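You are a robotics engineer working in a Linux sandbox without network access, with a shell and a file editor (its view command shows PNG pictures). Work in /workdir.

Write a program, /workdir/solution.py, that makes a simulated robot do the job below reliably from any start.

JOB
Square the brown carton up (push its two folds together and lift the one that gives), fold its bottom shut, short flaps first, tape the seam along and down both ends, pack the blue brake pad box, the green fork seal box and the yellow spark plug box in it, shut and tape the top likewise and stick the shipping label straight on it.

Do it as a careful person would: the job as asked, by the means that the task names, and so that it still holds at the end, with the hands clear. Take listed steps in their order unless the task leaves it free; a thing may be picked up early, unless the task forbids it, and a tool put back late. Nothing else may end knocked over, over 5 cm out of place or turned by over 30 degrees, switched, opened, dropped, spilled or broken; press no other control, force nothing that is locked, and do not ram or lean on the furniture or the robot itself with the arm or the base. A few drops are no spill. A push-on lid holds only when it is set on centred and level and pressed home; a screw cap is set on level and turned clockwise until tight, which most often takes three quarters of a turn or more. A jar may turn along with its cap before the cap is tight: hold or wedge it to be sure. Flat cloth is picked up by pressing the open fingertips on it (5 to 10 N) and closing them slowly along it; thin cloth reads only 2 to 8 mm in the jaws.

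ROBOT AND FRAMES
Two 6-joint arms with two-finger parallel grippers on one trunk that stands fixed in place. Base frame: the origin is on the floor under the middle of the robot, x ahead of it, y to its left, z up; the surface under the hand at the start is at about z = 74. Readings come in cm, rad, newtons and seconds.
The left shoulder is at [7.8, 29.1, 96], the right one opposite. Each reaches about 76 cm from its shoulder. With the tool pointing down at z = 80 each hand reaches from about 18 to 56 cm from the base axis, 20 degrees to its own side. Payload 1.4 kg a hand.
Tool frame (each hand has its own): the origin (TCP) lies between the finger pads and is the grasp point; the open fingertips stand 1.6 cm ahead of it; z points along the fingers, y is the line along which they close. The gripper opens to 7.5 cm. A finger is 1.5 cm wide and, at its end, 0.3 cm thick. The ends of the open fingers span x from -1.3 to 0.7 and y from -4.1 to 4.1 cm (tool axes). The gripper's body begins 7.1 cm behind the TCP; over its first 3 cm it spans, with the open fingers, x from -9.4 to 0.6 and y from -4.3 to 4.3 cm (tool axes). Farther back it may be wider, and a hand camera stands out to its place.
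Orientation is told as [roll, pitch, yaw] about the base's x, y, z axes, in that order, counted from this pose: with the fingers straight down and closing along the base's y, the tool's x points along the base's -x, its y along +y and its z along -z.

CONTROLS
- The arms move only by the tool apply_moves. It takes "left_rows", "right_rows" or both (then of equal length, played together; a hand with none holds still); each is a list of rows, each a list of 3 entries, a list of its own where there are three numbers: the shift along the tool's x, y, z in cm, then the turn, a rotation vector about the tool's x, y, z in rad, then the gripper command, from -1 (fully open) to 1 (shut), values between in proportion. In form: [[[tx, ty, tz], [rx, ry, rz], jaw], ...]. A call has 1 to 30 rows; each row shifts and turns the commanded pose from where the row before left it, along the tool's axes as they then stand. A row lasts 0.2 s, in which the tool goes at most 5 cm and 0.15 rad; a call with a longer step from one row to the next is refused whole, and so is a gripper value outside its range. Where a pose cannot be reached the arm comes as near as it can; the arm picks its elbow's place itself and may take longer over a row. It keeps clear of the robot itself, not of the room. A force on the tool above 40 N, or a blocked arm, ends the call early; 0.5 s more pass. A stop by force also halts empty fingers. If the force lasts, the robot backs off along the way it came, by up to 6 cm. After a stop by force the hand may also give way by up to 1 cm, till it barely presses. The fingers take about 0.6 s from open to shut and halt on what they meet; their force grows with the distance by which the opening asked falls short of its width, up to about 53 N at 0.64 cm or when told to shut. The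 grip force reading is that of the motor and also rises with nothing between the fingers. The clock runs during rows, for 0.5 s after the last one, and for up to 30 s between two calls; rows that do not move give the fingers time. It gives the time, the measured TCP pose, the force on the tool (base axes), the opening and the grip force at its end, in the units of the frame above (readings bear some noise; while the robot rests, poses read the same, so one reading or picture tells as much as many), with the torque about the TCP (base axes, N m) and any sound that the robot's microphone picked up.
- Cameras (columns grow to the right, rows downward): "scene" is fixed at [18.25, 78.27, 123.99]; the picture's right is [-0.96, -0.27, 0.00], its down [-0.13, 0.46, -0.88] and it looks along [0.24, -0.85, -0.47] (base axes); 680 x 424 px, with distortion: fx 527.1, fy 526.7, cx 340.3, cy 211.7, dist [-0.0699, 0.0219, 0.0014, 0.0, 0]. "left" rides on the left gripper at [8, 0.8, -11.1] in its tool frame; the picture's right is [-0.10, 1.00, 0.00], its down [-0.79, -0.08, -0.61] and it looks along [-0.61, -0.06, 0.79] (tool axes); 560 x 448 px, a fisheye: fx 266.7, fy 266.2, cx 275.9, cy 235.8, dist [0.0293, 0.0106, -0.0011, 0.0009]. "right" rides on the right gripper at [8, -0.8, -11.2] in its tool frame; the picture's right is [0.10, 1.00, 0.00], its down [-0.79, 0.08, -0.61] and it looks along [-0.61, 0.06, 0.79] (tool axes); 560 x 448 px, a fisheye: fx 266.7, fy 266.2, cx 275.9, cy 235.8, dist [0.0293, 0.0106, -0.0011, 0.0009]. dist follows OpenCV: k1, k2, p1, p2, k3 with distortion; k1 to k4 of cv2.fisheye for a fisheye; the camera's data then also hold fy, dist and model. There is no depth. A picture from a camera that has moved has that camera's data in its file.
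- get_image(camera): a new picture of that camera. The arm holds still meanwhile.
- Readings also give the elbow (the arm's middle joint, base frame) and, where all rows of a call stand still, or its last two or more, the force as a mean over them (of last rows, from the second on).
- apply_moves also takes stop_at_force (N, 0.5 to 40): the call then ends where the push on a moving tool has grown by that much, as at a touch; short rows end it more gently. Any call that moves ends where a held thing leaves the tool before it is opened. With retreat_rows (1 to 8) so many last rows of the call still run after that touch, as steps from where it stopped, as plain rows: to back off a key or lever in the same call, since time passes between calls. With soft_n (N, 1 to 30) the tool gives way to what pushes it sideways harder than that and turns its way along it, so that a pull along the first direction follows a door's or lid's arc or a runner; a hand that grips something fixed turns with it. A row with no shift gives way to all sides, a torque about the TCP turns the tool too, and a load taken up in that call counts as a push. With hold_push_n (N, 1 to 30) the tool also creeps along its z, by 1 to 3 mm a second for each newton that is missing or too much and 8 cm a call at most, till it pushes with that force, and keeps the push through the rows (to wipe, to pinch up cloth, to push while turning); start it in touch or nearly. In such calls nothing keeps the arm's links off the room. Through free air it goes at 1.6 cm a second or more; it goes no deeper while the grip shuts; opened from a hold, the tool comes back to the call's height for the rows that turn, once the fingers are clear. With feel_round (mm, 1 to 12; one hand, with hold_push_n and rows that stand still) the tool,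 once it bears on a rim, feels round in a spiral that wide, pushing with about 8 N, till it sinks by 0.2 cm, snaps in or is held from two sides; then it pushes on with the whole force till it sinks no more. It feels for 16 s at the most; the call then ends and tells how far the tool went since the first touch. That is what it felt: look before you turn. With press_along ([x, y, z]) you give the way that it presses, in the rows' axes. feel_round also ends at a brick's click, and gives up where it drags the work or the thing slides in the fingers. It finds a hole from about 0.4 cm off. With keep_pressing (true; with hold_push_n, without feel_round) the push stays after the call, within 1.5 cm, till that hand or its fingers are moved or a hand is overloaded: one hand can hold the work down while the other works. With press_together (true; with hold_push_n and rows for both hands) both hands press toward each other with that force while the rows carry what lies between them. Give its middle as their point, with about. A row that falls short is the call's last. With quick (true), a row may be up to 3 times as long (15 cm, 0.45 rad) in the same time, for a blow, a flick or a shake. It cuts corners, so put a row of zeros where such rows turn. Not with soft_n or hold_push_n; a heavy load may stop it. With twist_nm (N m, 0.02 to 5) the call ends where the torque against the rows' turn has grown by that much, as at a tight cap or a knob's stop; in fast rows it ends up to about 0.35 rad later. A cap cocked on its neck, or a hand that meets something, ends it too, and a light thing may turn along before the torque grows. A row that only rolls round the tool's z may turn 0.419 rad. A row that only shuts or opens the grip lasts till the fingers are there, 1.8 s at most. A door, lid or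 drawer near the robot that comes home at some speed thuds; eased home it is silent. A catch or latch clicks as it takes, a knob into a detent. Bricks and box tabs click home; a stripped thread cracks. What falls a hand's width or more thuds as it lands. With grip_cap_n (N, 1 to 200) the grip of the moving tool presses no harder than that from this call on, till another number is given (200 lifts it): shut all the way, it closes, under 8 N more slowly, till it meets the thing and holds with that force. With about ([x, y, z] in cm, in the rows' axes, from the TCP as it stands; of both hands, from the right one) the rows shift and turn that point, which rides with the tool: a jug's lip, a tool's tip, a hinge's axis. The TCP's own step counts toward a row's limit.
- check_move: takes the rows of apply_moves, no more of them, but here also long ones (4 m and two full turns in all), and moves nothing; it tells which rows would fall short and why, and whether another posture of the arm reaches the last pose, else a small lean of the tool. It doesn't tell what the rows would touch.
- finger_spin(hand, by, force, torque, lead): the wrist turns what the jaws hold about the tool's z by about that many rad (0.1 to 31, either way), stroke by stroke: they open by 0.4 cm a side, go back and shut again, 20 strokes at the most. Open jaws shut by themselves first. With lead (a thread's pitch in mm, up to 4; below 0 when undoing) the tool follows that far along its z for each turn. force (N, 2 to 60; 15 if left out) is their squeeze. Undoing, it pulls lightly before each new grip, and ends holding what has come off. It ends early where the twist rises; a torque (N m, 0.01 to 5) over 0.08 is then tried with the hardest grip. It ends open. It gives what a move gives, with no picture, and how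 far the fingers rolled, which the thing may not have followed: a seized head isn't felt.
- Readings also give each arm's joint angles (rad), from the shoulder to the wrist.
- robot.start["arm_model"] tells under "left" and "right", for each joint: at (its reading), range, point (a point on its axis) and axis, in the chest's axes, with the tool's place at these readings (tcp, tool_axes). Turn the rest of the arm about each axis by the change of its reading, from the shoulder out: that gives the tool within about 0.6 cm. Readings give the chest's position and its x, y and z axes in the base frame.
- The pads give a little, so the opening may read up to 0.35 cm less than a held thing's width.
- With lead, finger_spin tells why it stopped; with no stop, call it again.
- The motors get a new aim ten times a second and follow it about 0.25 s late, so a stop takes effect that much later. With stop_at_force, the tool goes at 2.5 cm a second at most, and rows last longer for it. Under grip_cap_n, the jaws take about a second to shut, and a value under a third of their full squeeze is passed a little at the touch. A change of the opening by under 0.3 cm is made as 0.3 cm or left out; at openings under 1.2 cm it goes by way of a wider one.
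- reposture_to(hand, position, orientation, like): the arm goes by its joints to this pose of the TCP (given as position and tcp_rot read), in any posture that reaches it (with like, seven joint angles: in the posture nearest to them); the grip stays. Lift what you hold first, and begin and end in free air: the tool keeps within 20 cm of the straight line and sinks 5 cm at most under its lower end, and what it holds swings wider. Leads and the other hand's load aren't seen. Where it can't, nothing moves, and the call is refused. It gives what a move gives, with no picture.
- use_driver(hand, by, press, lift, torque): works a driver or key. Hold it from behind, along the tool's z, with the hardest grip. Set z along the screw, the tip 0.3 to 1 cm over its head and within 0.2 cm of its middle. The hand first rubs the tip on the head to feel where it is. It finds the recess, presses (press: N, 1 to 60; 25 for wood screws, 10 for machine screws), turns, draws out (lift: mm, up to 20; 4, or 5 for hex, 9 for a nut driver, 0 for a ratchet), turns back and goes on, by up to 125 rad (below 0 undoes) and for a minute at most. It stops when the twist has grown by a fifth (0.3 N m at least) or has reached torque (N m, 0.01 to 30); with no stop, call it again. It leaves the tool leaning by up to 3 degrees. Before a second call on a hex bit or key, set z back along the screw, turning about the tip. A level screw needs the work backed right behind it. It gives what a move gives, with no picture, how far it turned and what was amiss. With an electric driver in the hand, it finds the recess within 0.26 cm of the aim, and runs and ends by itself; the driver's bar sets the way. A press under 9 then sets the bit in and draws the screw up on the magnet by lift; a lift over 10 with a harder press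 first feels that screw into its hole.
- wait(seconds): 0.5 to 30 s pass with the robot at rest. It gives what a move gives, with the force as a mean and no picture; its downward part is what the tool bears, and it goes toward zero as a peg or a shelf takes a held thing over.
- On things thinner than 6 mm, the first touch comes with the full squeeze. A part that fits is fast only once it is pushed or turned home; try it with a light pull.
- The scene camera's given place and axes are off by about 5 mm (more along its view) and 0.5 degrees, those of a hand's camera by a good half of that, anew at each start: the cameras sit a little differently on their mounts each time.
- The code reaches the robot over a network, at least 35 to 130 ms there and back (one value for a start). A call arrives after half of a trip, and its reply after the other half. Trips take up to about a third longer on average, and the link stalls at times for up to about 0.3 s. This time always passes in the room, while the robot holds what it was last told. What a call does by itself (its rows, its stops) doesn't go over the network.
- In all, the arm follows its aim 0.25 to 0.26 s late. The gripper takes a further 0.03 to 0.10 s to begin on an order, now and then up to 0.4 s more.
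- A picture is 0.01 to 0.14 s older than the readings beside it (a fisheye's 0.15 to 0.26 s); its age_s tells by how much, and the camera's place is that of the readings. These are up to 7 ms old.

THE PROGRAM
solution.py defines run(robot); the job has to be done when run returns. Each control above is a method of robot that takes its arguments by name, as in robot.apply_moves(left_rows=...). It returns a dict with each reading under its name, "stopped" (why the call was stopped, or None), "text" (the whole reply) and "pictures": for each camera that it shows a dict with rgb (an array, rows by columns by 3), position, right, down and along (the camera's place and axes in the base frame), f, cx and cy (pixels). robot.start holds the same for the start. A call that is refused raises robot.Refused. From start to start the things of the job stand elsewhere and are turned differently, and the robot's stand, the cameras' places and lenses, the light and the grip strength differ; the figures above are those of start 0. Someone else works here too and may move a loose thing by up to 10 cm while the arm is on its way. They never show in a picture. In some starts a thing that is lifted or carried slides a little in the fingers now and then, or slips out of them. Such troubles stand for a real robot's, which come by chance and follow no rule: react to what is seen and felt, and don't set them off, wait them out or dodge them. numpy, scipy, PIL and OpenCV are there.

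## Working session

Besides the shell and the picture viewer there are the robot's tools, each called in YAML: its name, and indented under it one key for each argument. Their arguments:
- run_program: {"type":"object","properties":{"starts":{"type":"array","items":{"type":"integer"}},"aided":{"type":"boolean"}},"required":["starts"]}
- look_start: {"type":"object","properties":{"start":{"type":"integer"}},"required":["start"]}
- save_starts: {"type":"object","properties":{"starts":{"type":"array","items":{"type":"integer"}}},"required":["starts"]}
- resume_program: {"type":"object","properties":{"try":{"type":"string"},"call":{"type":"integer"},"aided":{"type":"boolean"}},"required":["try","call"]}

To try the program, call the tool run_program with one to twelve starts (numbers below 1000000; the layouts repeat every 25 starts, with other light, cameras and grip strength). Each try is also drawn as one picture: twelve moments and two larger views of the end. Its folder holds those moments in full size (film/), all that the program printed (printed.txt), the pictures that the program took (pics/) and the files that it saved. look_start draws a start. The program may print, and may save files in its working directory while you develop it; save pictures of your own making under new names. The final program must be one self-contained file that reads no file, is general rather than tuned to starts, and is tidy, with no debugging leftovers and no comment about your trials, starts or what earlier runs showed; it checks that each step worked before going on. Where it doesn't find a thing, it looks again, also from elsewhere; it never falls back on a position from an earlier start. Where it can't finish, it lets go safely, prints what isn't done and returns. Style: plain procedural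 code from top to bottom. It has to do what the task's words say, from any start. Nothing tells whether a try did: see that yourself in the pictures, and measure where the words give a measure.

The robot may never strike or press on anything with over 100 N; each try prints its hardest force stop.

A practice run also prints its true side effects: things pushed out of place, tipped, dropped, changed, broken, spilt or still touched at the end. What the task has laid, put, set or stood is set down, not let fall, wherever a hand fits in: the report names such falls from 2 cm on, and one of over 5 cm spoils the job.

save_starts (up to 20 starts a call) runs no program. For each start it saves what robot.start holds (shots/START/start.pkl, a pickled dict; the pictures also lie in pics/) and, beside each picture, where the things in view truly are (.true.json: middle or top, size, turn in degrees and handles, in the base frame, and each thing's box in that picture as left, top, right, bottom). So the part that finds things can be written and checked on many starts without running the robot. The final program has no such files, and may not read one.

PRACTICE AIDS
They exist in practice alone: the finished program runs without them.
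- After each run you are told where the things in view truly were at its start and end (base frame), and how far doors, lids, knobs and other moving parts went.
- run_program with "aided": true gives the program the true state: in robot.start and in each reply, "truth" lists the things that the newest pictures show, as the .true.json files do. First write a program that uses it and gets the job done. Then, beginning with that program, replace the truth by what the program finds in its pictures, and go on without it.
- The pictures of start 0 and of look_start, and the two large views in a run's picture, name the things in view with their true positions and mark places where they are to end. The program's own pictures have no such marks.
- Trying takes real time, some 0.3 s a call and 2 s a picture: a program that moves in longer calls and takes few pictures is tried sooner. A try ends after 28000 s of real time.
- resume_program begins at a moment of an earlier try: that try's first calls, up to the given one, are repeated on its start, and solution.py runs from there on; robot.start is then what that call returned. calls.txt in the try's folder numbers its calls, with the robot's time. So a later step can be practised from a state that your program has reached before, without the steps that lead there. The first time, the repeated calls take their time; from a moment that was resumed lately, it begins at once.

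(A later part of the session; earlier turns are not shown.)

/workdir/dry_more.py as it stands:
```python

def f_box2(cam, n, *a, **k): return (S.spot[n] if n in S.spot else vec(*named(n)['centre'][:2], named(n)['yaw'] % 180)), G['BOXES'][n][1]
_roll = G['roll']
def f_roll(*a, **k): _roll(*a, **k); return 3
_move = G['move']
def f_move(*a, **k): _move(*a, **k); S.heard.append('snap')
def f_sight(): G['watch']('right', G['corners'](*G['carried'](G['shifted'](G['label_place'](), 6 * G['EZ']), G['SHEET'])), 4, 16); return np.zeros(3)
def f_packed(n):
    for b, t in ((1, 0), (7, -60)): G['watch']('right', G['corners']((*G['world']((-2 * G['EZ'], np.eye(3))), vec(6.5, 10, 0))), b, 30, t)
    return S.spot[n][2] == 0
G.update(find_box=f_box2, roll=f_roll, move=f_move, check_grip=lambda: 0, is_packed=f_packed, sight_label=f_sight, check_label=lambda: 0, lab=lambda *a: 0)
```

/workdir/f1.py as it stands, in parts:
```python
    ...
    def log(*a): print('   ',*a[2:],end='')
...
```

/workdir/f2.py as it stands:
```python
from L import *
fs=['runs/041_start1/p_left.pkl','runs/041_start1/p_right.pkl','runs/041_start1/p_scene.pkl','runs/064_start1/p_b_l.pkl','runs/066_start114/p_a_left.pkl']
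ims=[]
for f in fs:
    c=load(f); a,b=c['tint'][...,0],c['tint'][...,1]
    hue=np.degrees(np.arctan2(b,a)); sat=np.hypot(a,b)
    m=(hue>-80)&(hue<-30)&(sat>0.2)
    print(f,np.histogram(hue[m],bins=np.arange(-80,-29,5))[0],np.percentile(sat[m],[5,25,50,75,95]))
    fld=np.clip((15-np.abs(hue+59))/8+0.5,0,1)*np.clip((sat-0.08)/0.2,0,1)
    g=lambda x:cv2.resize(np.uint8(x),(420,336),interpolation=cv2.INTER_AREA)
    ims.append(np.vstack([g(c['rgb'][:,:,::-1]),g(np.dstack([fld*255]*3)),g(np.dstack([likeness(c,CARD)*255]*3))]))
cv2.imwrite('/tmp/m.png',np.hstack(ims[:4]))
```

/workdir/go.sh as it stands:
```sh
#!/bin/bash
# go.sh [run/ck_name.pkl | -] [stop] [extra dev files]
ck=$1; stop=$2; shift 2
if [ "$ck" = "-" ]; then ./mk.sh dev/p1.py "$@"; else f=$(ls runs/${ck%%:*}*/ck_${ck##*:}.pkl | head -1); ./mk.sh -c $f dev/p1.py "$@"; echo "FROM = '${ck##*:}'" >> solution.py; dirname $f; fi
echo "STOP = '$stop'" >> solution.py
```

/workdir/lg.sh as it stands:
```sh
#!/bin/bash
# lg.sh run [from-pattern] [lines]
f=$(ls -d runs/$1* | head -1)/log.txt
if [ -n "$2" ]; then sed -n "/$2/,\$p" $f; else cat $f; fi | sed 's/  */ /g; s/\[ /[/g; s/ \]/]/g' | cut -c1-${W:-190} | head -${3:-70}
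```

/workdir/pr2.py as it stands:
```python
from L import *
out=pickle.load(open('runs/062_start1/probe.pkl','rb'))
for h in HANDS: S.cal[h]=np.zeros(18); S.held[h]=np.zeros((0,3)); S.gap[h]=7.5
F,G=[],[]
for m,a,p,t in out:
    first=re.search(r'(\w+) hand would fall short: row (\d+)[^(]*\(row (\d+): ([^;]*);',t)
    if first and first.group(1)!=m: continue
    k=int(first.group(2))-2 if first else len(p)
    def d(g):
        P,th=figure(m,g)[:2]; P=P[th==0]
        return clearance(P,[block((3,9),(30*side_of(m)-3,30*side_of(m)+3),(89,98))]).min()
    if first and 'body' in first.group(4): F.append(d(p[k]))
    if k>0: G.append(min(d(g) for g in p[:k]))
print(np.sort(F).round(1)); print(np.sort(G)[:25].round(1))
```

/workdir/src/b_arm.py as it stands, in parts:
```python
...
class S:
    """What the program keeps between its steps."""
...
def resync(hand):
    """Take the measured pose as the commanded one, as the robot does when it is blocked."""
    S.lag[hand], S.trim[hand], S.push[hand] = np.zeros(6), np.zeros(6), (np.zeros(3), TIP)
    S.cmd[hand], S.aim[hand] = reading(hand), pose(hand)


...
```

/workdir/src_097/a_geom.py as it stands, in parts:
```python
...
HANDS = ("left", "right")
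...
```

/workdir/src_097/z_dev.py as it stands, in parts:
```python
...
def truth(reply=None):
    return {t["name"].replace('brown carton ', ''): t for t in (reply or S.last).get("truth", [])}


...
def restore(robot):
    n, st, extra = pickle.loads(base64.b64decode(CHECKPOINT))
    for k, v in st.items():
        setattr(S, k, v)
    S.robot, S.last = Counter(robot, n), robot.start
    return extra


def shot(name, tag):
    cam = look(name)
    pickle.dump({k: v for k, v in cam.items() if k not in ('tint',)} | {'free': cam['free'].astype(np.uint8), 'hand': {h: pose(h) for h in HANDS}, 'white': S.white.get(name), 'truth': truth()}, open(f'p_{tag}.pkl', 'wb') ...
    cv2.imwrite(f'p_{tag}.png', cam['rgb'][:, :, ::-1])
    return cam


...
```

```bash
cd /workdir && W=210 ./lg.sh 098_start213 "aside *#312" 16 | grep -v "^plan\|^decide"; ls; ls dev | tr '\n' ' '; grep -l "both" dev/*.py src_*/f_flaps.py 2>/dev/null
```

```text
aside #312 [52.3, -19.5, 87.9] -57.0 95 lb=1 bt=-5 lw=89 L[34.7 -24.1 97.1] e[-0.8 -0.7 0.4] F[-2 4 2] g0.3 d4.2/8 R[27.6 -44.4 98.5] e[0. -0.1 0.] F[-1 2 -1] g7.3 d0.2/1
a0 #316 [48.9, -15.7, 87.8] -57.0 94 bb=-1 lb=1 bt=-6 rt=3 lw=69 L[34.9 -24. 97.1] e[-0.6 -0.6 0.4] F[-4 7 2] g0.3 d3.0/4 R[50.1 -36.5 96.2] e[-0.5 0.7 -0.2] F[6 -3 0] g7.2 d1.5/1
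a12 #317 [47.4, -14.7, 87.7] -57.0 94 bb=-1 lb=1 bt=-6 rt=7 lw=62 L[35. -24. 97.1] e[-0.5 -0.6 0.4] F[-4 8 2] g0.3 d3.0/4 R[49.3 -36. 96.2] e[-0.5 0.3 -0.1] F[5 -4 2] g7.2 d1.5/1
a30 #318 [45.3, -13.7, 87.5] -56.0 94 bb=-1 lb=1 bt=-7 rt=11 lw=53 L[35. -24. 97.1] e[-0.5 -0.6 0.4] F[-2 2 4] g0.3 d3.2/5 R[48.7 -34.9 95.8] e[-0. 0. 0.] F[5 -3 4] g7.2 d1.6/3
a60 #319 [41.4, -13.0, 87.3] -57.0 94 lb=1 bt=-7 rt=11 lw=39 L[34.8 -24.1 97.1] e[-0.7 -0.7 0.4] F[-2 4 2] g0.3 d3.6/6 R[48.2 -33.1 93.9] e[0.3 -0.1 0.4] F[2 -2 4] g7.2 d2.8/6
a90 #320 [39.7, -13.3, 87.7] -58.0 98 lb=1 bt=-3 rt=6 lw=32 L[34.3 -24.4 97.] e[-1.2 -1. 0.3] F[-2 2 3] g0.3 d4.3/7 R[48.4 -33. 90.] e[0.4 -0.2 -0.6] F[2 0 2] g7.2 d1.5/3
k106 #321 [39.8, -13.3, 87.7] -58.0 98 lb=1 bt=-3 rt=5 lw=33 L[34.2 -24.4 97.] e[-1.3 -1. 0.3] F[-3 2 4] g0.3 d4.3/7 R[48.4 -33. 88.8] e[0.6 -0.4 -0.3] F[1 -1 2] g7.0 d1.8/4
k123 #322 [39.8, -13.3, 87.7] -58.0 98 lb=1 bt=-3 rt=3 lw=33 L[34.2 -24.4 97.] e[-1.3 -1. 0.3] F[-3 2 5] g0.3 d4.3/7 R[48.4 -33.1 87.1] e[0.5 -0.3 -0.4] F[-1 -1 2] g6.3 d1.5/3
k135 #323 [42.5, -13.6, 88.1] -59.0 98 lb=1 bt=-2 rt=2 lw=43 L[34.2 -24.4 97.] e[-1.3 -1. 0.2] F[-3 2 3] g0.3 d4.3/7 R[48.6 -33.3 87.2] e[0.4 -0.2 -0.5] F[-3 2 0] g3.9 d0.8/2
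k152 #324 [45.6, -14.6, 88.4] -59.0 99 lb=1 bt=-3 rt=2 lw=55 L[34.2 -24.4 97.] e[-1.3 -1. 0.2] F[-3 2 4] g0.3 d4.3/7 R[48.8 -33.7 87.4] e[0.2 -0.1 -0.5] F[-5 1 -1] g2.0 d0.7/2
free #328 [43.4, -13.8, 88.3] -59.0 99 bb=-1 lb=1 bt=-2 rt=4 lw=46 L[34.2 -24.5 97.] e[-1.3 -1.1 0.2] F[-3 2 4] g0.3 d4.3/7 R[48.7 -32.9 94.8] e[0.7 -0.2 0.2] F[-3 1 -2] g7.0 d0.9/3
let go #332 [44.9, -13.9, 86.6] -63.0 90 bb=1 lb=1 bt=1 rt=1 lw=62 L[35.9 -23.2 101.3] e[-0.5 -0.4 0.4] F[-4 5 -2] g3.0 d1.5/2 R[48.1 -32.5 94.8] e[0.2 0.3 0.3] F[-3 2 0] g7.0 d0.7/1
== push_left_flap
carton [-4.11 0.73 -8.32 87.35 -0.27] [0.41 0.33 0.43] [0.82 0.95 0.98] err [1.27 -1.99 0.] spread 1.76 sq 61.9
L.py
__pycache__
ba.py
ba2.py
ck_a70_1.pkl
ck_a90_1.pkl
ck_cal_1.pkl
ck_creased.pkl
ck_down.pkl
ck_end.pkl
ck_gun_1.pkl
ck_half.pkl
ck_lab0.pkl
ck_lab1.pkl
ck_lab2.pkl
ck_lab4.pkl
ck_long.pkl
ck_short1.pkl
ck_short2.pkl
ck_short3.pkl
ck_short4.pkl
ck_shut.pkl
ck_sq_1.pkl
ck_stand_1.pkl
ck_tape_1.pkl
ck_wall.pkl
ck_wall_1.pkl
col.py
crop.py
cs.py
cv.py
dev
dry.py
dry_more.py
dryall.sh
drysome.sh
em.py
em2.py
em3.py
em4.py
f1.py
f2.py
fast.py
g1.py
go.sh
last.sh
lay.py
lay2.py
lg.sh
mk.sh
mont.py
ov.py
ov2.py
pics
plot.py
pnp.py
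pr1.py
pr2.py
r1.py
r2.py
r3.py
r4.py
r5.py
r6.py
r7.py
r8.py
r9.py
runs
shots
solution.py
src
src_097
src_old
st.sh
start0
sub.py
t1.py
t2.py
t3.py
t4.py
t5.py
t6.py
t7.py
t8.py
t9.py
t_cal.py
v
e1.py e10.py e11.py e12.py e13.py e14.py e15.py e16.py e17.py e18.py e19.py e2.py e20.py e21.py e22.py e23.py e24.py e25.py e26.py e27.py e28.py e29.py e3.py e30.py e31.py e32.py e33.py e34.py e35.py e36.py e37.py e38.py e39.py e4.py e40.py e41.py e5.py e6.py e7.py e8.py e9.py f.py g.py h.py lib.py model.py p1.py room1.py sq.py th.py why.py x1.py dev/e35.py
```

```bash
cd /workdir && cat src/a_geom.py | grep -v '^$' | head -110; sed -n '/^def resting/,$p' src/c_see.py
```

```text
import functools
import itertools
import math
import re
import cv2
import numpy as np
from scipy.spatial.distance import cdist
from scipy.spatial.transform import Rotation
HANDS = ("left", "right")
EX, EY, EZ = np.eye(3)
DOWN = np.diag([-1.0, 1.0, -1.0])
rad, deg, norm = math.radians, math.degrees, np.linalg.norm
class Trouble(Exception):
    """A step cannot be done."""
# ---------------------------------------------------------------- geometry
# Lengths are in cm, angles in degrees (joints: radians). A pose is (point, axes);
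# a block is (middle, axes, half sizes).
def vec(*a):
    return np.array(a, float)
def unit(v):
    return np.asarray(v, float) / norm(v, axis=-1, keepdims=True)
def sin(degrees):
    return math.sin(rad(degrees))
def cos(degrees):
    return math.cos(rad(degrees))
def turn(w):
    """Rotation by a rotation vector in degrees."""
    return cv2.Rodrigues(np.radians(np.asarray(w, float)))[0]
def rot(axis, degrees):
    return turn(unit(axis) * degrees)
def turn_of(R):
    return np.degrees(Rotation.from_matrix(R).as_rotvec())
def heading(v):
    return deg(math.atan2(v[1], v[0]))
def wrap(angle, period=360.0):
    return (angle + period / 2) % period - period / 2
def tool(yaw=0.0, pitch=0.0, roll=0.0, side=0.0):
    """Tool axes: fingers down, raised by pitch toward the heading yaw, leant to the left by side, rolled."""
    return rot(EZ, yaw) @ rot(EY, -pitch) @ rot(EX, side) @ rot(EZ, roll) @ DOWN
def at(place, R, point):
    """The pose that puts a point, given in the tool's axes, at a place."""
    return np.asarray(place, float) - R @ np.asarray(point, float), R
def between(a, b, t):
    return a[0] + (b[0] - a[0]) * t, a[1] @ turn(turn_of(a[1].T @ b[1]) * t)
def line(a, b, n):
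    return [between(a, b, i / n) for i in range(1, n + 1)]
def steps(a, b, cm, degrees):
    return max(1, math.ceil(max(norm(b[0] - a[0]) / cm, norm(turn_of(a[1].T @ b[1])) / degrees)))
def depth(origin, dirs, blocks):
    """Distance along each ray to the nearest block (inf where there is none)."""
    best = np.full(len(dirs), np.inf)
    for c, A, s in blocks:
        o, d = (origin - c) @ A, dirs @ A + 1e-12
        t0, t1 = (-s - o) / d, (s - o) / d
        near, far = np.minimum(t0, t1).max(1), np.maximum(t0, t1).min(1)
        best = np.where((near < far) & (near > 0), np.minimum(best, near), best)
    return best
def clearance(points, blocks):
    """Distance from each point to the nearest block (below 0: inside)."""
    c, A, s = (np.array(part) for part in zip(*blocks))
    d = np.abs((points - c[:, None]) @ A) - s[:, None]
    return (np.sqrt((np.maximum(d, 0) ** 2).sum(2)) + np.minimum(d.max(2), 0)).min(0)
def within(frame, *point):
    return frame[0] + frame[1] @ vec(*point)
def upright(x, y, yaw, z):
    return vec(x, y, z), rot(EZ, yaw)
def carried(frame, blocks):
    return [(within(frame, *c), frame[1] @ A, s) for c, A, s in blocks]
def corners(*blocks):
    return np.vstack([c + (np.array(list(itertools.product((-1, 1), repeat=3))) * s) @ A.T for c, A, s in blocks])
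def swung(goal, hinge, axis, angle):
    Q = rot(axis, angle)
    return hinge + Q @ (goal[0] - hinge), Q @ goal[1]
def shifted(goal, by):
    return goal[0] + by, goal[1]
def block(x, y, z):
    """The upright block between these bounds."""
    bounds = np.array([x, y, z], float)
    return bounds.mean(1), np.eye(3), (bounds[:, 1] - bounds[:, 0]) / 2
def resting(place, shape):
    """The pose lowered or raised onto the bench."""
    return shifted(place, EZ * (TABLE - min(c[2] - np.abs(A[2]) @ s for c, A, s in panels(place, *shape))))


def lying(x, y, yaw, square):
    """The carton's pose when it lies on its front wall, whose middle is at x, y."""
    R = rot(EZ, yaw)
    return vec(x, y, TABLE + BOARD) + R @ vec(0, -cos(square), sin(square)) * WIDE / 2, R
```

```bash
cd /workdir && mkdir -p old && mv ck_*.pkl t[0-9].py r[0-9].py em*.py f1.py f2.py g1.py pr1.py pr2.py ba*.py old/ 2>/dev/null; cp -r src src_098
cat > dev/peek.py <<'E'

def run(robot):
    restore(robot)
    for h in HANDS: resync(h)
    for k, t in truth().items():
        if 'flap' in k or 'wall' in k or k == 'brown carton': log(k, {a: b for a, b in t.items() if a not in ('name', 'box')})
    for n in ('scene', 'left', 'right'): shot(n, n)
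    log(S.last['text'][:900])
E
./go.sh 098_start205:stand x dev/peek.py; grep -n "^50[0-3]\b" runs/098_start205/calls.txt | cut -c1-200; W=250 ./lg.sh 098_start205 "free *#480" 12 | cut -c1-250
```

```text
resume at call 203
runs/098_start205
500:500 885.6 s apply_moves
501:501 887.2 s apply_moves
502:502 888.8 s apply_moves
503:503 897.4 s wait
free #480 [38.5, -30.2, 86.6] -52.0 90 fb=46 lb=94 rb=94 lt=-1 lw=92 L[37.3 -11.4 89.6] e[0.7 -0.8 0.8] F[3 -4 1] g7.3 d1.2/3 R[57.5 -40.1 89.7] e[0.1 0.1 0.3] F[-5 3 -1] g7.5 d0.8/1
carton [-1.38 0.44 2.99 88.48 -1.94 44.96] [0.93 0.75 0.98] [0.95 0.95 0.99] err [0.2 -0.21 0.] spread 0.04 sq 91.5
decide crease a long flap [72. 9.8 6.] 1.0
carton [-0.03 -0.1 -0.27 88.24] [0.72 0.73 0.98] [0.95 0.93 0.99] err [0.17 -0.31 0.] spread 0.03 sq 91.5
pinch #498 [38.5, -30.1, 86.7] -52.0 90 bb=-2 fb=46 lb=94 rb=94 lt=-1 lw=91 L[45.6 -14.3 97.5] e[-0.1 -0.1 0.1] F[-2 4 4] g0.3 d5.9/11
a15 #499 [38.2, -30.3, 86.6] -52.0 90 bb=11 fb=46 lb=94 rb=94 ft=3 lt=-1 lw=91 L[44.1 -15.4 97.5] e[-0.2 -0.2 0.3] F[2 0 4] g0.3 d5.5/10
a32 #500 [37.9, -30.2, 86.8] -52.0 90 bb=28 fb=46 lb=94 rb=94 ft=3 lt=-1 lw=87 L[43.2 -16.9 96.9] e[0.1 -0.7 0.4] F[1 1 6] g0.3 d5.8/10
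a49 #501 [37.9, -30.3, 86.8] -53.0 90 bb=46 fb=46 lb=94 rb=94 ft=3 lt=-1 lw=87 L[42.2 -17.9 95.9] e[0.1 -0.9 0.5] F[0 0 4] g0.3 d5.3/9
a66 #502 [37.1, -32.0, 87.5] -55.0 84 bb=53 fb=46 lb=94 rb=94 ft=2 lt=-1 lw=87 L[40.6 -19.8 96.5] e[-0.7 -2.3 2.6] F[-2 1 8] g0.3 d7.2/15
free #506 [38.8, -31.7, 86.6] -45.0 90 bb=29 fb=46 lb=94 rb=94 lt=-1 lw=89 L[38.6 -15.3 97.3] e[0.2 -1. 1.2] F[2 -3 0] g2.5 d1.2/2
carton [-0.21 -0.85 7.84 90.18 29.55 47.61] [0.92 0.85 0.91] [0.94 0.92 0.99] err [0.13 -0.26 0.] spread 0.05 sq 89.4
TROUBLE a long flap has sprung back
```

resume_program:
  try: "098_start205"
  call: 502
  aided: true

```text
start 205: the program ran to its end; ended at 889 s after 3 calls; force stops 0; side effects: pc carton back bottom is still touched; pc carton front bottom is still touched; picture: runs/099_start205/film.png
truly, at the start (base frame, cm): brown carton middle [43.0, -22.0, 74.2], turned -90.0 degrees; blue brake pad box middle [38.1, 10.8, 75.8], turned -5.0 degrees; brown carton inside top [38.5, -22.0, 81.8], turned -90.0 degrees; green fork seal box middle [36.4, -4.0, 75.7], turned -6.0 degrees; yellow spark plug box middle [37.8, 3.3, 75.7], turned -4.0 degrees; shipping label middle [54.1, -2.1, 81.5], turned -100.0 degrees; brown carton front bottom flap middle [34.1, -22.0, 74.2], turned to 0.0 degrees (shut 90.0, open 0.0); brown carton left bottom flap middle [34.5, -18.5, 74.8], turned to 0.0 degrees (shut 90.0, open 0.0); brown carton back bottom flap middle [34.1, -37.0, 75.1], turned to 0.0 degrees (shut 90.0, open 0.0); brown carton left wall middle [43.0, -18.5, 74.8], turned to 2.0 degrees (shut 90.0, open 0.0); brown carton right bottom flap middle [34.5, -40.5, 74.4], turned to -0.0 degrees (shut 90.0, open 0.0); brown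 carton back wall middle [43.0, -37.0, 75.1], turned to 178.0 degrees (shut 90.0, open 0.0); orange spares tray middle [37.4, 3.3, 74.7], turned -95.0 degrees; brown carton left top flap middle [51.5, -18.5, 74.8], turned to 0.0 degrees (shut 90.0, open 0.0); brown carton front top flap middle [51.9, -22.0, 74.2], turned to 0.0 degrees (shut 90.0, open 0.0); brown carton back top flap middle [51.9, -37.0, 75.1], turned to 0.0 degrees (shut 90.0, open 0.0)
truly, at the end (base frame, cm): brown carton middle [37.1, -31.9, 87.5], turned -55.0 degrees; blue brake pad box middle [38.1, 10.8, 75.8], turned -5.0 degrees; brown carton inside top [42.7, -27.5, 92.9], turned -55.0 degrees; green fork seal box middle [36.4, -4.0, 75.7], turned -6.0 degrees; yellow spark plug box middle [37.8, 3.3, 75.7], turned -4.0 degrees; shipping label middle [54.1, -2.1, 81.5], turned -100.0 degrees; brown carton left bottom flap middle [38.6, -21.8, 92.1], turned to 93.9 degrees (shut 90.0, open 0.0); brown carton front bottom flap middle [38.2, -30.3, 95.5], turned to 46.1 degrees (shut 90.0, open 0.0); brown carton left wall middle [37.2, -18.6, 87.4], turned to 87.4 degrees (shut 90.0, open 0.0); brown carton back bottom flap middle [46.3, -25.3, 96.4], turned to 52.6 degrees (shut 90.0, open 0.0); brown carton back wall middle [49.9, -23.7, 89.4], turned to 92.6 degrees (shut 90.0, open 0.0); brown carton right bottom flap middle [47.2, -33.7, 93.6], turned to 93.7 degrees (shut 90.0, open 0.0); brown carton left top flap middle [38.5, -18.7, 79.0], turned to -1.1 degrees (shut 90.0, open 0.0); brown carton back top flap middle [51.3, -23.8, 80.7], turned to 0.0 degrees (shut 90.0, open 0.0); brown carton right wall middle [49.9, -37.0, 89.6], turned to 87.4 degrees (shut 90.0, open 0.0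); brown carton front top flap middle [38.6, -32.0, 78.8], turned to 1.1 degrees (shut 90.0, open 0.0)
truly, parts that move: brown carton front bottom flap turns from 90 (shut) to 0 (open) degrees: 0 at the start, -7.3 to 82.3 on the way, 46.1 at the end; brown carton left bottom flap turns from 90 (shut) to 0 (open) degrees: 0 at the start, -0.4 to 155 on the way, 93.9 at the end; brown carton back bottom flap turns from 90 (shut) to 0 (open) degrees: 0 at the start, -1.8 to 52.6 on the way, 52.6 at the end; brown carton left wall turns from 90 (shut) to 0 (open) degrees: 2 at the start, 2 to 135 on the way, 87.4 at the end; brown carton right bottom flap turns from 90 (shut) to 0 (open) degrees: -0 at the start, -0.1 to 155.6 on the way, 93.7 at the end; brown carton back wall turns from 90 (shut) to 0 (open) degrees: 178 at the start, 45 to 178 on the way, 92.6 at the end; brown carton left top flap turns from 90 (shut) to 0 (open) degrees: 0 at the start, -1.7 to 1 on the way, -1.1 at the end; brown carton front top flap turns from 90 (shut) to 0 (open) degrees: 0 at the start, -1.3 to 9.1 on the way, 1.1 at the end
```

```bash
cd /workdir && python3 -c "
import cv2,numpy as np
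d='runs/099_start205/'
s=cv2.imread(d+'p_scene.png'); l=cv2.imread(d+'p_left.png'); r=cv2.imread(d+'p_right.png')
s=cv2.resize(s[90:314,200:480],(560,448),interpolation=cv2.INTER_CUBIC)
cv2.imwrite('v/a.png',np.hstack([s,l,r]))"; ls runs/099_start205 runs/099_start205/film
```

```text
runs/099_start205:
calls.txt
cams.pkl
film
film.png
log.txt
p_left.pkl
p_left.png
p_right.pkl
p_right.png
p_scene.pkl
p_scene.png
pics
printed.txt
solution.py

runs/099_start205/film:
00_0s.png
01_38s.png
02_74s.png
03_114s.png
04_160s.png
05_229s.png
06_287s.png
07_399s.png
08_553s.png
09_693s.png
10_812s.png
11_889s.png
```

View /workdir/v/a.png

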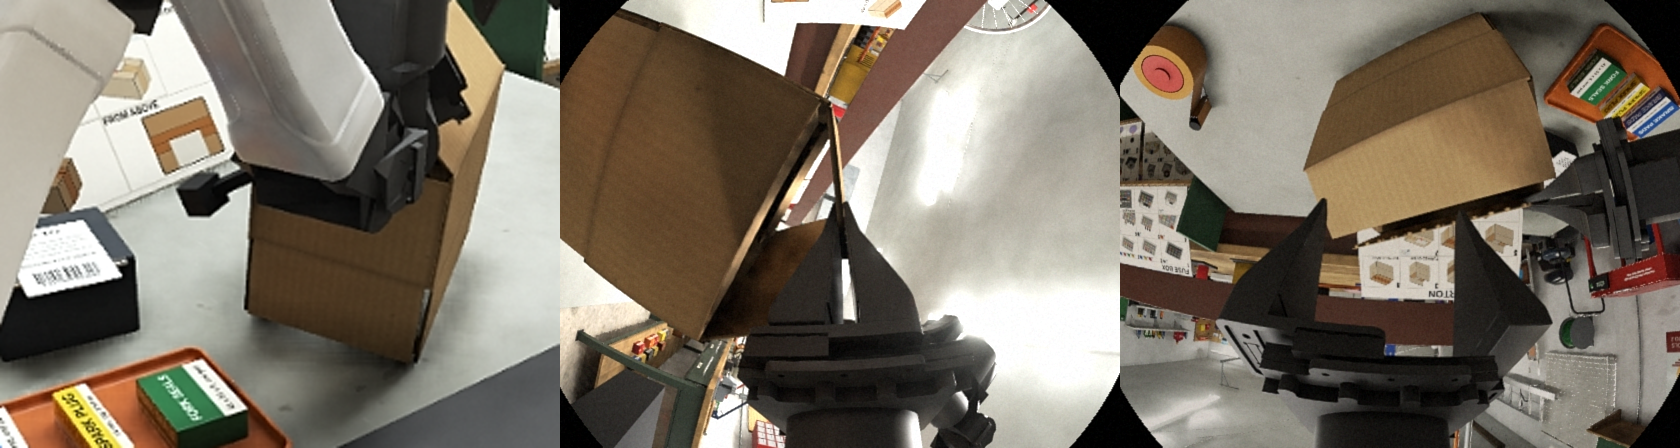

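```bash
cd /workdir && grep -h "plan fold a short" runs/097_*/log.txt | grep -v "\-15:" | head -5; cat sub.py dryall.sh; cat dry.py | head -70
```

```text
plan fold a short flap 1.0 90:[0, 11, 4] 123:[0, 11, 4] 152:[5, 12, 3]
plan fold a short flap 1.0 90:[3, 11, 5] 123:[3, 11, 5] 148:[5, 15, 3]
plan fold a short flap 1.0 90:[1, 10, 4] 123:[1, 10, 4] 152:[5, 12, 3]
plan fold a short flap 1.0 90:[2, 9, 4] 123:[2, 9, 4] 152:[5, 11, 3]
def sub(p,*pairs):
    s=open(p).read()
    for a,b in pairs:
        assert a in s,(p,a); s=s.replace(a,b)
    open(p,'w').write(s)
#!/bin/bash
# dry-run all layouts on two cores
(for k in $(seq 0 2 24); do DRY=/tmp/dryA OMP_NUM_THREADS=1 python3 dry.py $k; cp /tmp/dryA/log.txt /tmp/dry_$k.txt; done > /tmp/dA.txt 2>&1) &
(for k in $(seq 1 2 23); do DRY=/tmp/dryB OMP_NUM_THREADS=1 python3 dry.py $k; cp /tmp/dryB/log.txt /tmp/dry_$k.txt; done > /tmp/dB.txt 2>&1) &
wait; cat /tmp/dA.txt /tmp/dB.txt | cut -c1-${W:-330}
"""dry.py [start]: run solution.py on an ideal kinematic stand-in, to catch typos and reach errors"""
import re, time, sys, pickle, json, runpy, os, base64, numpy as np, traceback
from scipy.spatial.transform import Rotation
DIR = os.environ.get('DRY', '/tmp/dry'); os.makedirs(DIR, exist_ok=True)
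G = {}
exec(compile(open('/workdir/solution.py').read(), '/workdir/solution.py', 'exec'), G)
class Robot:
    class Refused(Exception): pass
    def __init__(s, k):
        s.start = pickle.load(open(f'/workdir/shots/{k % 25}/start.pkl', 'rb'))
        T = {}
        for c in ('scene', 'left', 'right'):
            for t in json.load(open(f'/workdir/shots/{k % 25}/pics/000_{c}.true.json'))['things']: T[t['name']] = t
        s.start['truth'] = list(T.values())
        s.r = {k: v for k, v in s.start.items() if k != 'pictures'}
        s.P = {h: G['reading'](h, s.r) for h in ('left', 'right')}
        s.P0 = dict(s.P)
        if 'CHECKPOINT' in G:
            s.P = dict(pickle.loads(base64.b64decode(G['CHECKPOINT']))[1]['cmd'])
            for h in s.P: s.put(h); s.start.update(s.r)
        s.n = 0
    def put(s, h):
        p, R = s.P[h]
        s.r[h + '_position'], s.r[h + '_tcp_rot'] = p, Rotation.from_matrix(R @ G['DOWN']).as_euler('xyz')
    def apply_moves(s, left_rows=None, right_rows=None, **k):
        s.n += 1
        for h, rows in (('left', left_rows), ('right', right_rows)):
            if rows is None: continue
            assert 1 <= len(rows) <= 30
            p, R = s.P[h]
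            for t, w, j in rows:
                assert np.linalg.norm(t) <= 5 and np.linalg.norm(w) <= 0.15 and -1 <= j <= 1, (t, w, j)
                p, R = p + R @ np.array(t), R @ Rotation.from_rotvec(w).as_matrix()
            s.P[h] = p, R; s.put(h)
            if not (j > 0.999 and S.thing.get(h)): s.r[h + '_finger_gap'] = (1 - j) * 3.75
        s.r['time'] += 0.5 + 0.2 * len(left_rows or right_rows)
        s.r['text'] = ''
        return dict(s.r)
    def wait(s, seconds): return dict(s.r)
    def get_image(s, camera):
        return dict(pictures={camera: s.start['pictures'][camera]})
S = G['S']; vec = G['vec']
def fake_calibrate():
    for h in ('left', 'right'): G['learn_eye'](G['develop'](h, S.last['pictures'][h]))
    G['swing'](**G['PARK']); T = G['truth'](); c = T.get('brown carton') or T['left top flap']
    return np.array([*c['centre'][:2], 0.0]) - (0 if 'size' in c else np.array([8.5, 3.5, 0]))
G['calibrate'] = fake_calibrate
def named(n): return [t for k, t in G['truth']().items() if k.startswith(n)][0]
def f_box(cams, n, *a, **k): return S.spot[n] if n in S.spot else vec(*named(n)['centre'][:2], named(n)['yaw'] % 180)
def f_tray(*a): y = named('yellow'); return vec(*y['centre'][:2], 74.7), G['rot'](G['EZ'], y['yaw'] + 89), vec(12, 8, 0.7)
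def f_gun(cams, z): return S.spot['gun'] if 'gun' in S.spot else vec(S.place[0][0] + 17, S.place[0][1] + 7.5 - 44, -8)
G.update(find_box=f_box, find_tray=f_tray, find_gun=f_gun, find_label=lambda *a: vec(*named('shipping')['centre'][:2], named('shipping')['yaw'] + 90),
         find_carton=lambda cams, place, shape, *a: (place, shape, 1.0), refine=lambda cams, f, b, x, *a, **k: (x, 1.0), keep=lambda *a: 0, hued=lambda *a: 0,
         look=lambda n: None, th=lambda *a: 0, shut=lambda h, f, a, b: G['stay'](h, gap={h: 0}) or S.last.update({h + '_finger_gap': (a + b) / 2}) or S.robot.r.r.update({h + '_finger_gap': (a + b) / 2}) or True)
if os.path.exists('/workdir/dry_more.py'): exec(open('/workdir/dry_more.py').read())
_pose = G['pose']
G['pose'] = lambda h: G['S'].aim.get(h) or _pose(h)
os.chdir(DIR)
for k in (sys.argv[1:] or ['0']):
    if os.path.exists('log.txt'): os.remove('log.txt')
    r = Robot(int(k)); [d.clear() for d in (S.aim, S.room, S.spot)]; t0 = time.time()
    try:
        G['run'](r); print(k, 'ok', r.n, 'cpu %.0f' % (time.time() - t0), [l.strip() for l in open('log.txt') if l.startswith('TROUBLE') or l.startswith('decide') and float(l.split()[-1]) < 0.45 or l.startswith('plan') and float(re.search(r' (-?[.\d]+) ', l).group(1)) < 0.45])
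    except Exception as e:
        tb = traceback.extract_tb(e.__traceback__)
        print(k, 'FAIL', repr(e), [t.name + ':%d' % t.lineno for t in tb[2:]], flush=True)
        os.system('grep -B2 -m1 -e REACH -e TROUBLE log.txt | cut -c1-150')
```

```bash
cd /workdir && sed -n '1,243p' src/c_see.py | grep -v '^$' | sed -n '1,215p' | grep -n "^def \|\"\"\"" | cut -c1-210; sed -n '/^def vantage/,/^def fit/p' src/c_see.py
```

```text
5:def project(cam, points):
19:def rays(cam, px):
36:def sample(image, px):
37:    """The image's values at pixels (any shape by 2); 0 outside it."""
41:def placed(cam, cal, goal=None):
42:    """The picture with its camera where a calibration puts it (or where it would be with the tool at goal)."""
45:def develop(name, picture):
46:    """A picture with its camera's true place, its colours beside the bench's, and where the robot does not hide the room."""
73:def learn_eye(cam):
74:    """Note how far inside the part of the picture that the hand leaves free each pixel lies."""
78:def look(name):
80:def vantage(hand, points, back, high, turned=0.0):
81:    """A free pose from which the hand's camera sees the points: about this far back from them toward the shoulder,
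82:    or turned from that way, and this high over them."""
92:def watch(hand, points, *how):
93:    """Go to a vantage and take a picture."""
97:def likeness(cam, colour):
98:    """1 where the picture has this colour, falling to 0 at the bench's grey and as far off in any other way."""
102:def hued(cam, hue, width=22):
103:    """1 where the picture has a strong colour of this hue."""
107:def edge_samples(blocks, step):
108:    """Points on the blocks' edges: block number, place in half sizes, and the axis that the edge runs along."""
116:def edge_points(blocks, samples):
120:def outline(cam, blocks, points, tangents, hiding=()):
121:    """Which edge points lie on the blocks' visible outline, with their pixels and outward normals."""
131:def find_steps(cam, field, px, n, reach):
132:    """How far along the normals the field falls most, and by how much."""
142:def fit(build, x, prior, spread, fields, reaches=(12, 12, 7, 4, 3, 3), step=1.2, hiding=()):
143:    """Fit build(x) = (blocks, pictures) to the outlines in the fields. Gives x, and each picture's share of outline met."""
168:def plan_view(cams, fields, z, box=(15, 85, -85, 50), cell=0.5):
169:    """The fields seen from above on a level plane: the grid's x and y, their mean and where anything was seen."""
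178:def rectangle(a, b, size, rim):
179:    """1 inside a rectangle, -1 in a rim round it and 0 beyond."""
182:def best_match(views, pattern, radius, yaws):
183:    """x, y and heading at which plan views are most like a pattern, and the score (1: perfect).
184:    pattern(a, b) tells for each view where its field should be full (1) and empty (-1)."""
def vantage(hand, points, back, high, turned=0.0):
    """A free pose from which the hand's camera sees the points: about this far back from them toward the shoulder,
    or turned from that way, and this high over them."""
    eye, middle = S.eye[hand], np.mean(points, axis=0)
    blocks, beside = surroundings(), mate(hand)
    yaw = heading(middle - (6, 30 * side_of(hand), 0)) + turned
    pose_at = lambda x: at(middle + rot(EZ, yaw) @ x[3:], tool(*x[:3]), eye["mount"][0])

    def judge(x):
        cam = placed(eye, S.cal[hand], pose_at(x))
        yield 4 * np.mean(np.clip(sample(eye["room"], project(cam, points)) / 15, 0, 1)) - 3
        yield 4 * ease(hand, pose_at(x), blocks, OPEN, beside) - 4.6

    return pose_at(choose(judge, (yaw, deg(math.atan2(back, high)) - 15, 0, -back, 0, high), (25, 15, 35, 4, 4, 3), 300, 0.3)[0])


def watch(hand, points, *how):
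    """Go to a vantage and take a picture."""
    travel(hand, vantage(hand, points, *how), OPEN)
    stay(hand, n=1)
    return look(hand)


def likeness(cam, colour):
    """1 where the picture has this colour, falling to 0 at the bench's grey and as far off in any other way."""
    d = cam["tint"] - np.float32(colour)
    way = unit(colour).astype(np.float32)
    return np.clip(1 - np.hypot(d @ way, 1.5 * (d @ (way[::-1] * np.float32((1, -1))))) / norm(colour), 0, 0.8).astype(np.float32) / 0.8


def hued(cam, hue, width=22):
    """1 where the picture has a strong colour of this hue."""
    a, b = cam["tint"][..., 0], cam["tint"][..., 1]
    off = np.abs(wrap(np.degrees(np.arctan2(b, a)) - hue))
    return (np.clip((width - off) / 10 + 0.5, 0, 1) * np.clip((np.hypot(a, b) - 0.15) / 0.25, 0, 1)).astype(np.float32)


def edge_samples(blocks, step):
    """Points on the blocks' edges: block number, place in half sizes, and the axis that the edge runs along."""
    out = []
    for k, (_, _, s) in enumerate(blocks):
        for i in np.flatnonzero(s > 0.6):
            for t in np.linspace(-1, 1, int(2 * s[i] / step) + 3)[1:-1]:
                out += [(k, *np.roll((t, a, b), i), i) for a in (-1, 1) for b in (-1, 1)]
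    out = np.array(out)
    return out[:, 0].astype(int), out[:, 1:4], out[:, 4].astype(int)


def edge_points(blocks, samples):
    k, u, i = samples
    c, A, s = (np.array(part) for part in zip(*blocks))
    return c[k] + np.einsum("nij,nj->ni", A[k], u * s[k]), A[k, :, i]


def outline(cam, blocks, points, tangents, hiding=()):
    """Which edge points lie on the blocks' visible outline, with their pixels and outward normals."""
    px = project(cam, points)
    n = unit((project(cam, points + 0.05 * tangents) - px)[:, ::-1] * (1, -1) + 1e-9)
    toward = points - cam["position"]
    i = np.flatnonzero((sample(cam["free"], px) > 0.9) & (unit(toward) @ cam["axes"][:, 2] > 0.2)
                       & (depth(cam["position"], unit(toward), hiding) > norm(toward, axis=1)))
    hit = [np.isfinite(depth(cam["position"], rays(cam, px[i] + k * n[i]), blocks)) for k in (-2.5, -0.08, 0.08, 2.5)]
    way = 1 * (hit[0] & hit[1] & ~hit[2] & ~hit[3]) - 1 * (~hit[0] & ~hit[1] & hit[2] & hit[3])
    i, way = i[way != 0], way[way != 0]
    return i, px[i], n[i] * way[:, None]


def find_steps(cam, field, px, n, reach):
    """How far along the normals the field falls most, and by how much."""
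    s = np.arange(-reach - 3, reach + 3.01, 0.5)
    spots = px[:, None] + s[None, :, None] * n[:, None]
    along = (n[:, ::-1] * (1, -1))[:, None]
    profile = sum(sample(field, spots + k * along) for k in (-1, 0, 1)) / 3
    fall = cv2.filter2D(profile, -1, np.float32([[1, 2, 3, 3, 2, 0, -2, -3, -3, -2, -1]]) / 11) * (sample(cam["free"], spots) > 0.9)
    fall, s = fall[:, 5:-5], s[5:-5]
    k = (fall * (1 - 0.3 * (s / reach) ** 2))[:, 1:-1].argmax(1) + 1
    a, b, c = (fall[np.arange(len(k)), k + d] for d in (-1, 0, 1))
    return s[k] + 0.5 * np.clip((c - a) / (2 * np.maximum(2 * b - a - c, 1e-6)), -1, 1), b


def fit(build, x, prior, spread, fields, reaches=(12, 12, 7, 4, 3, 3), step=1.2, hiding=()):
```

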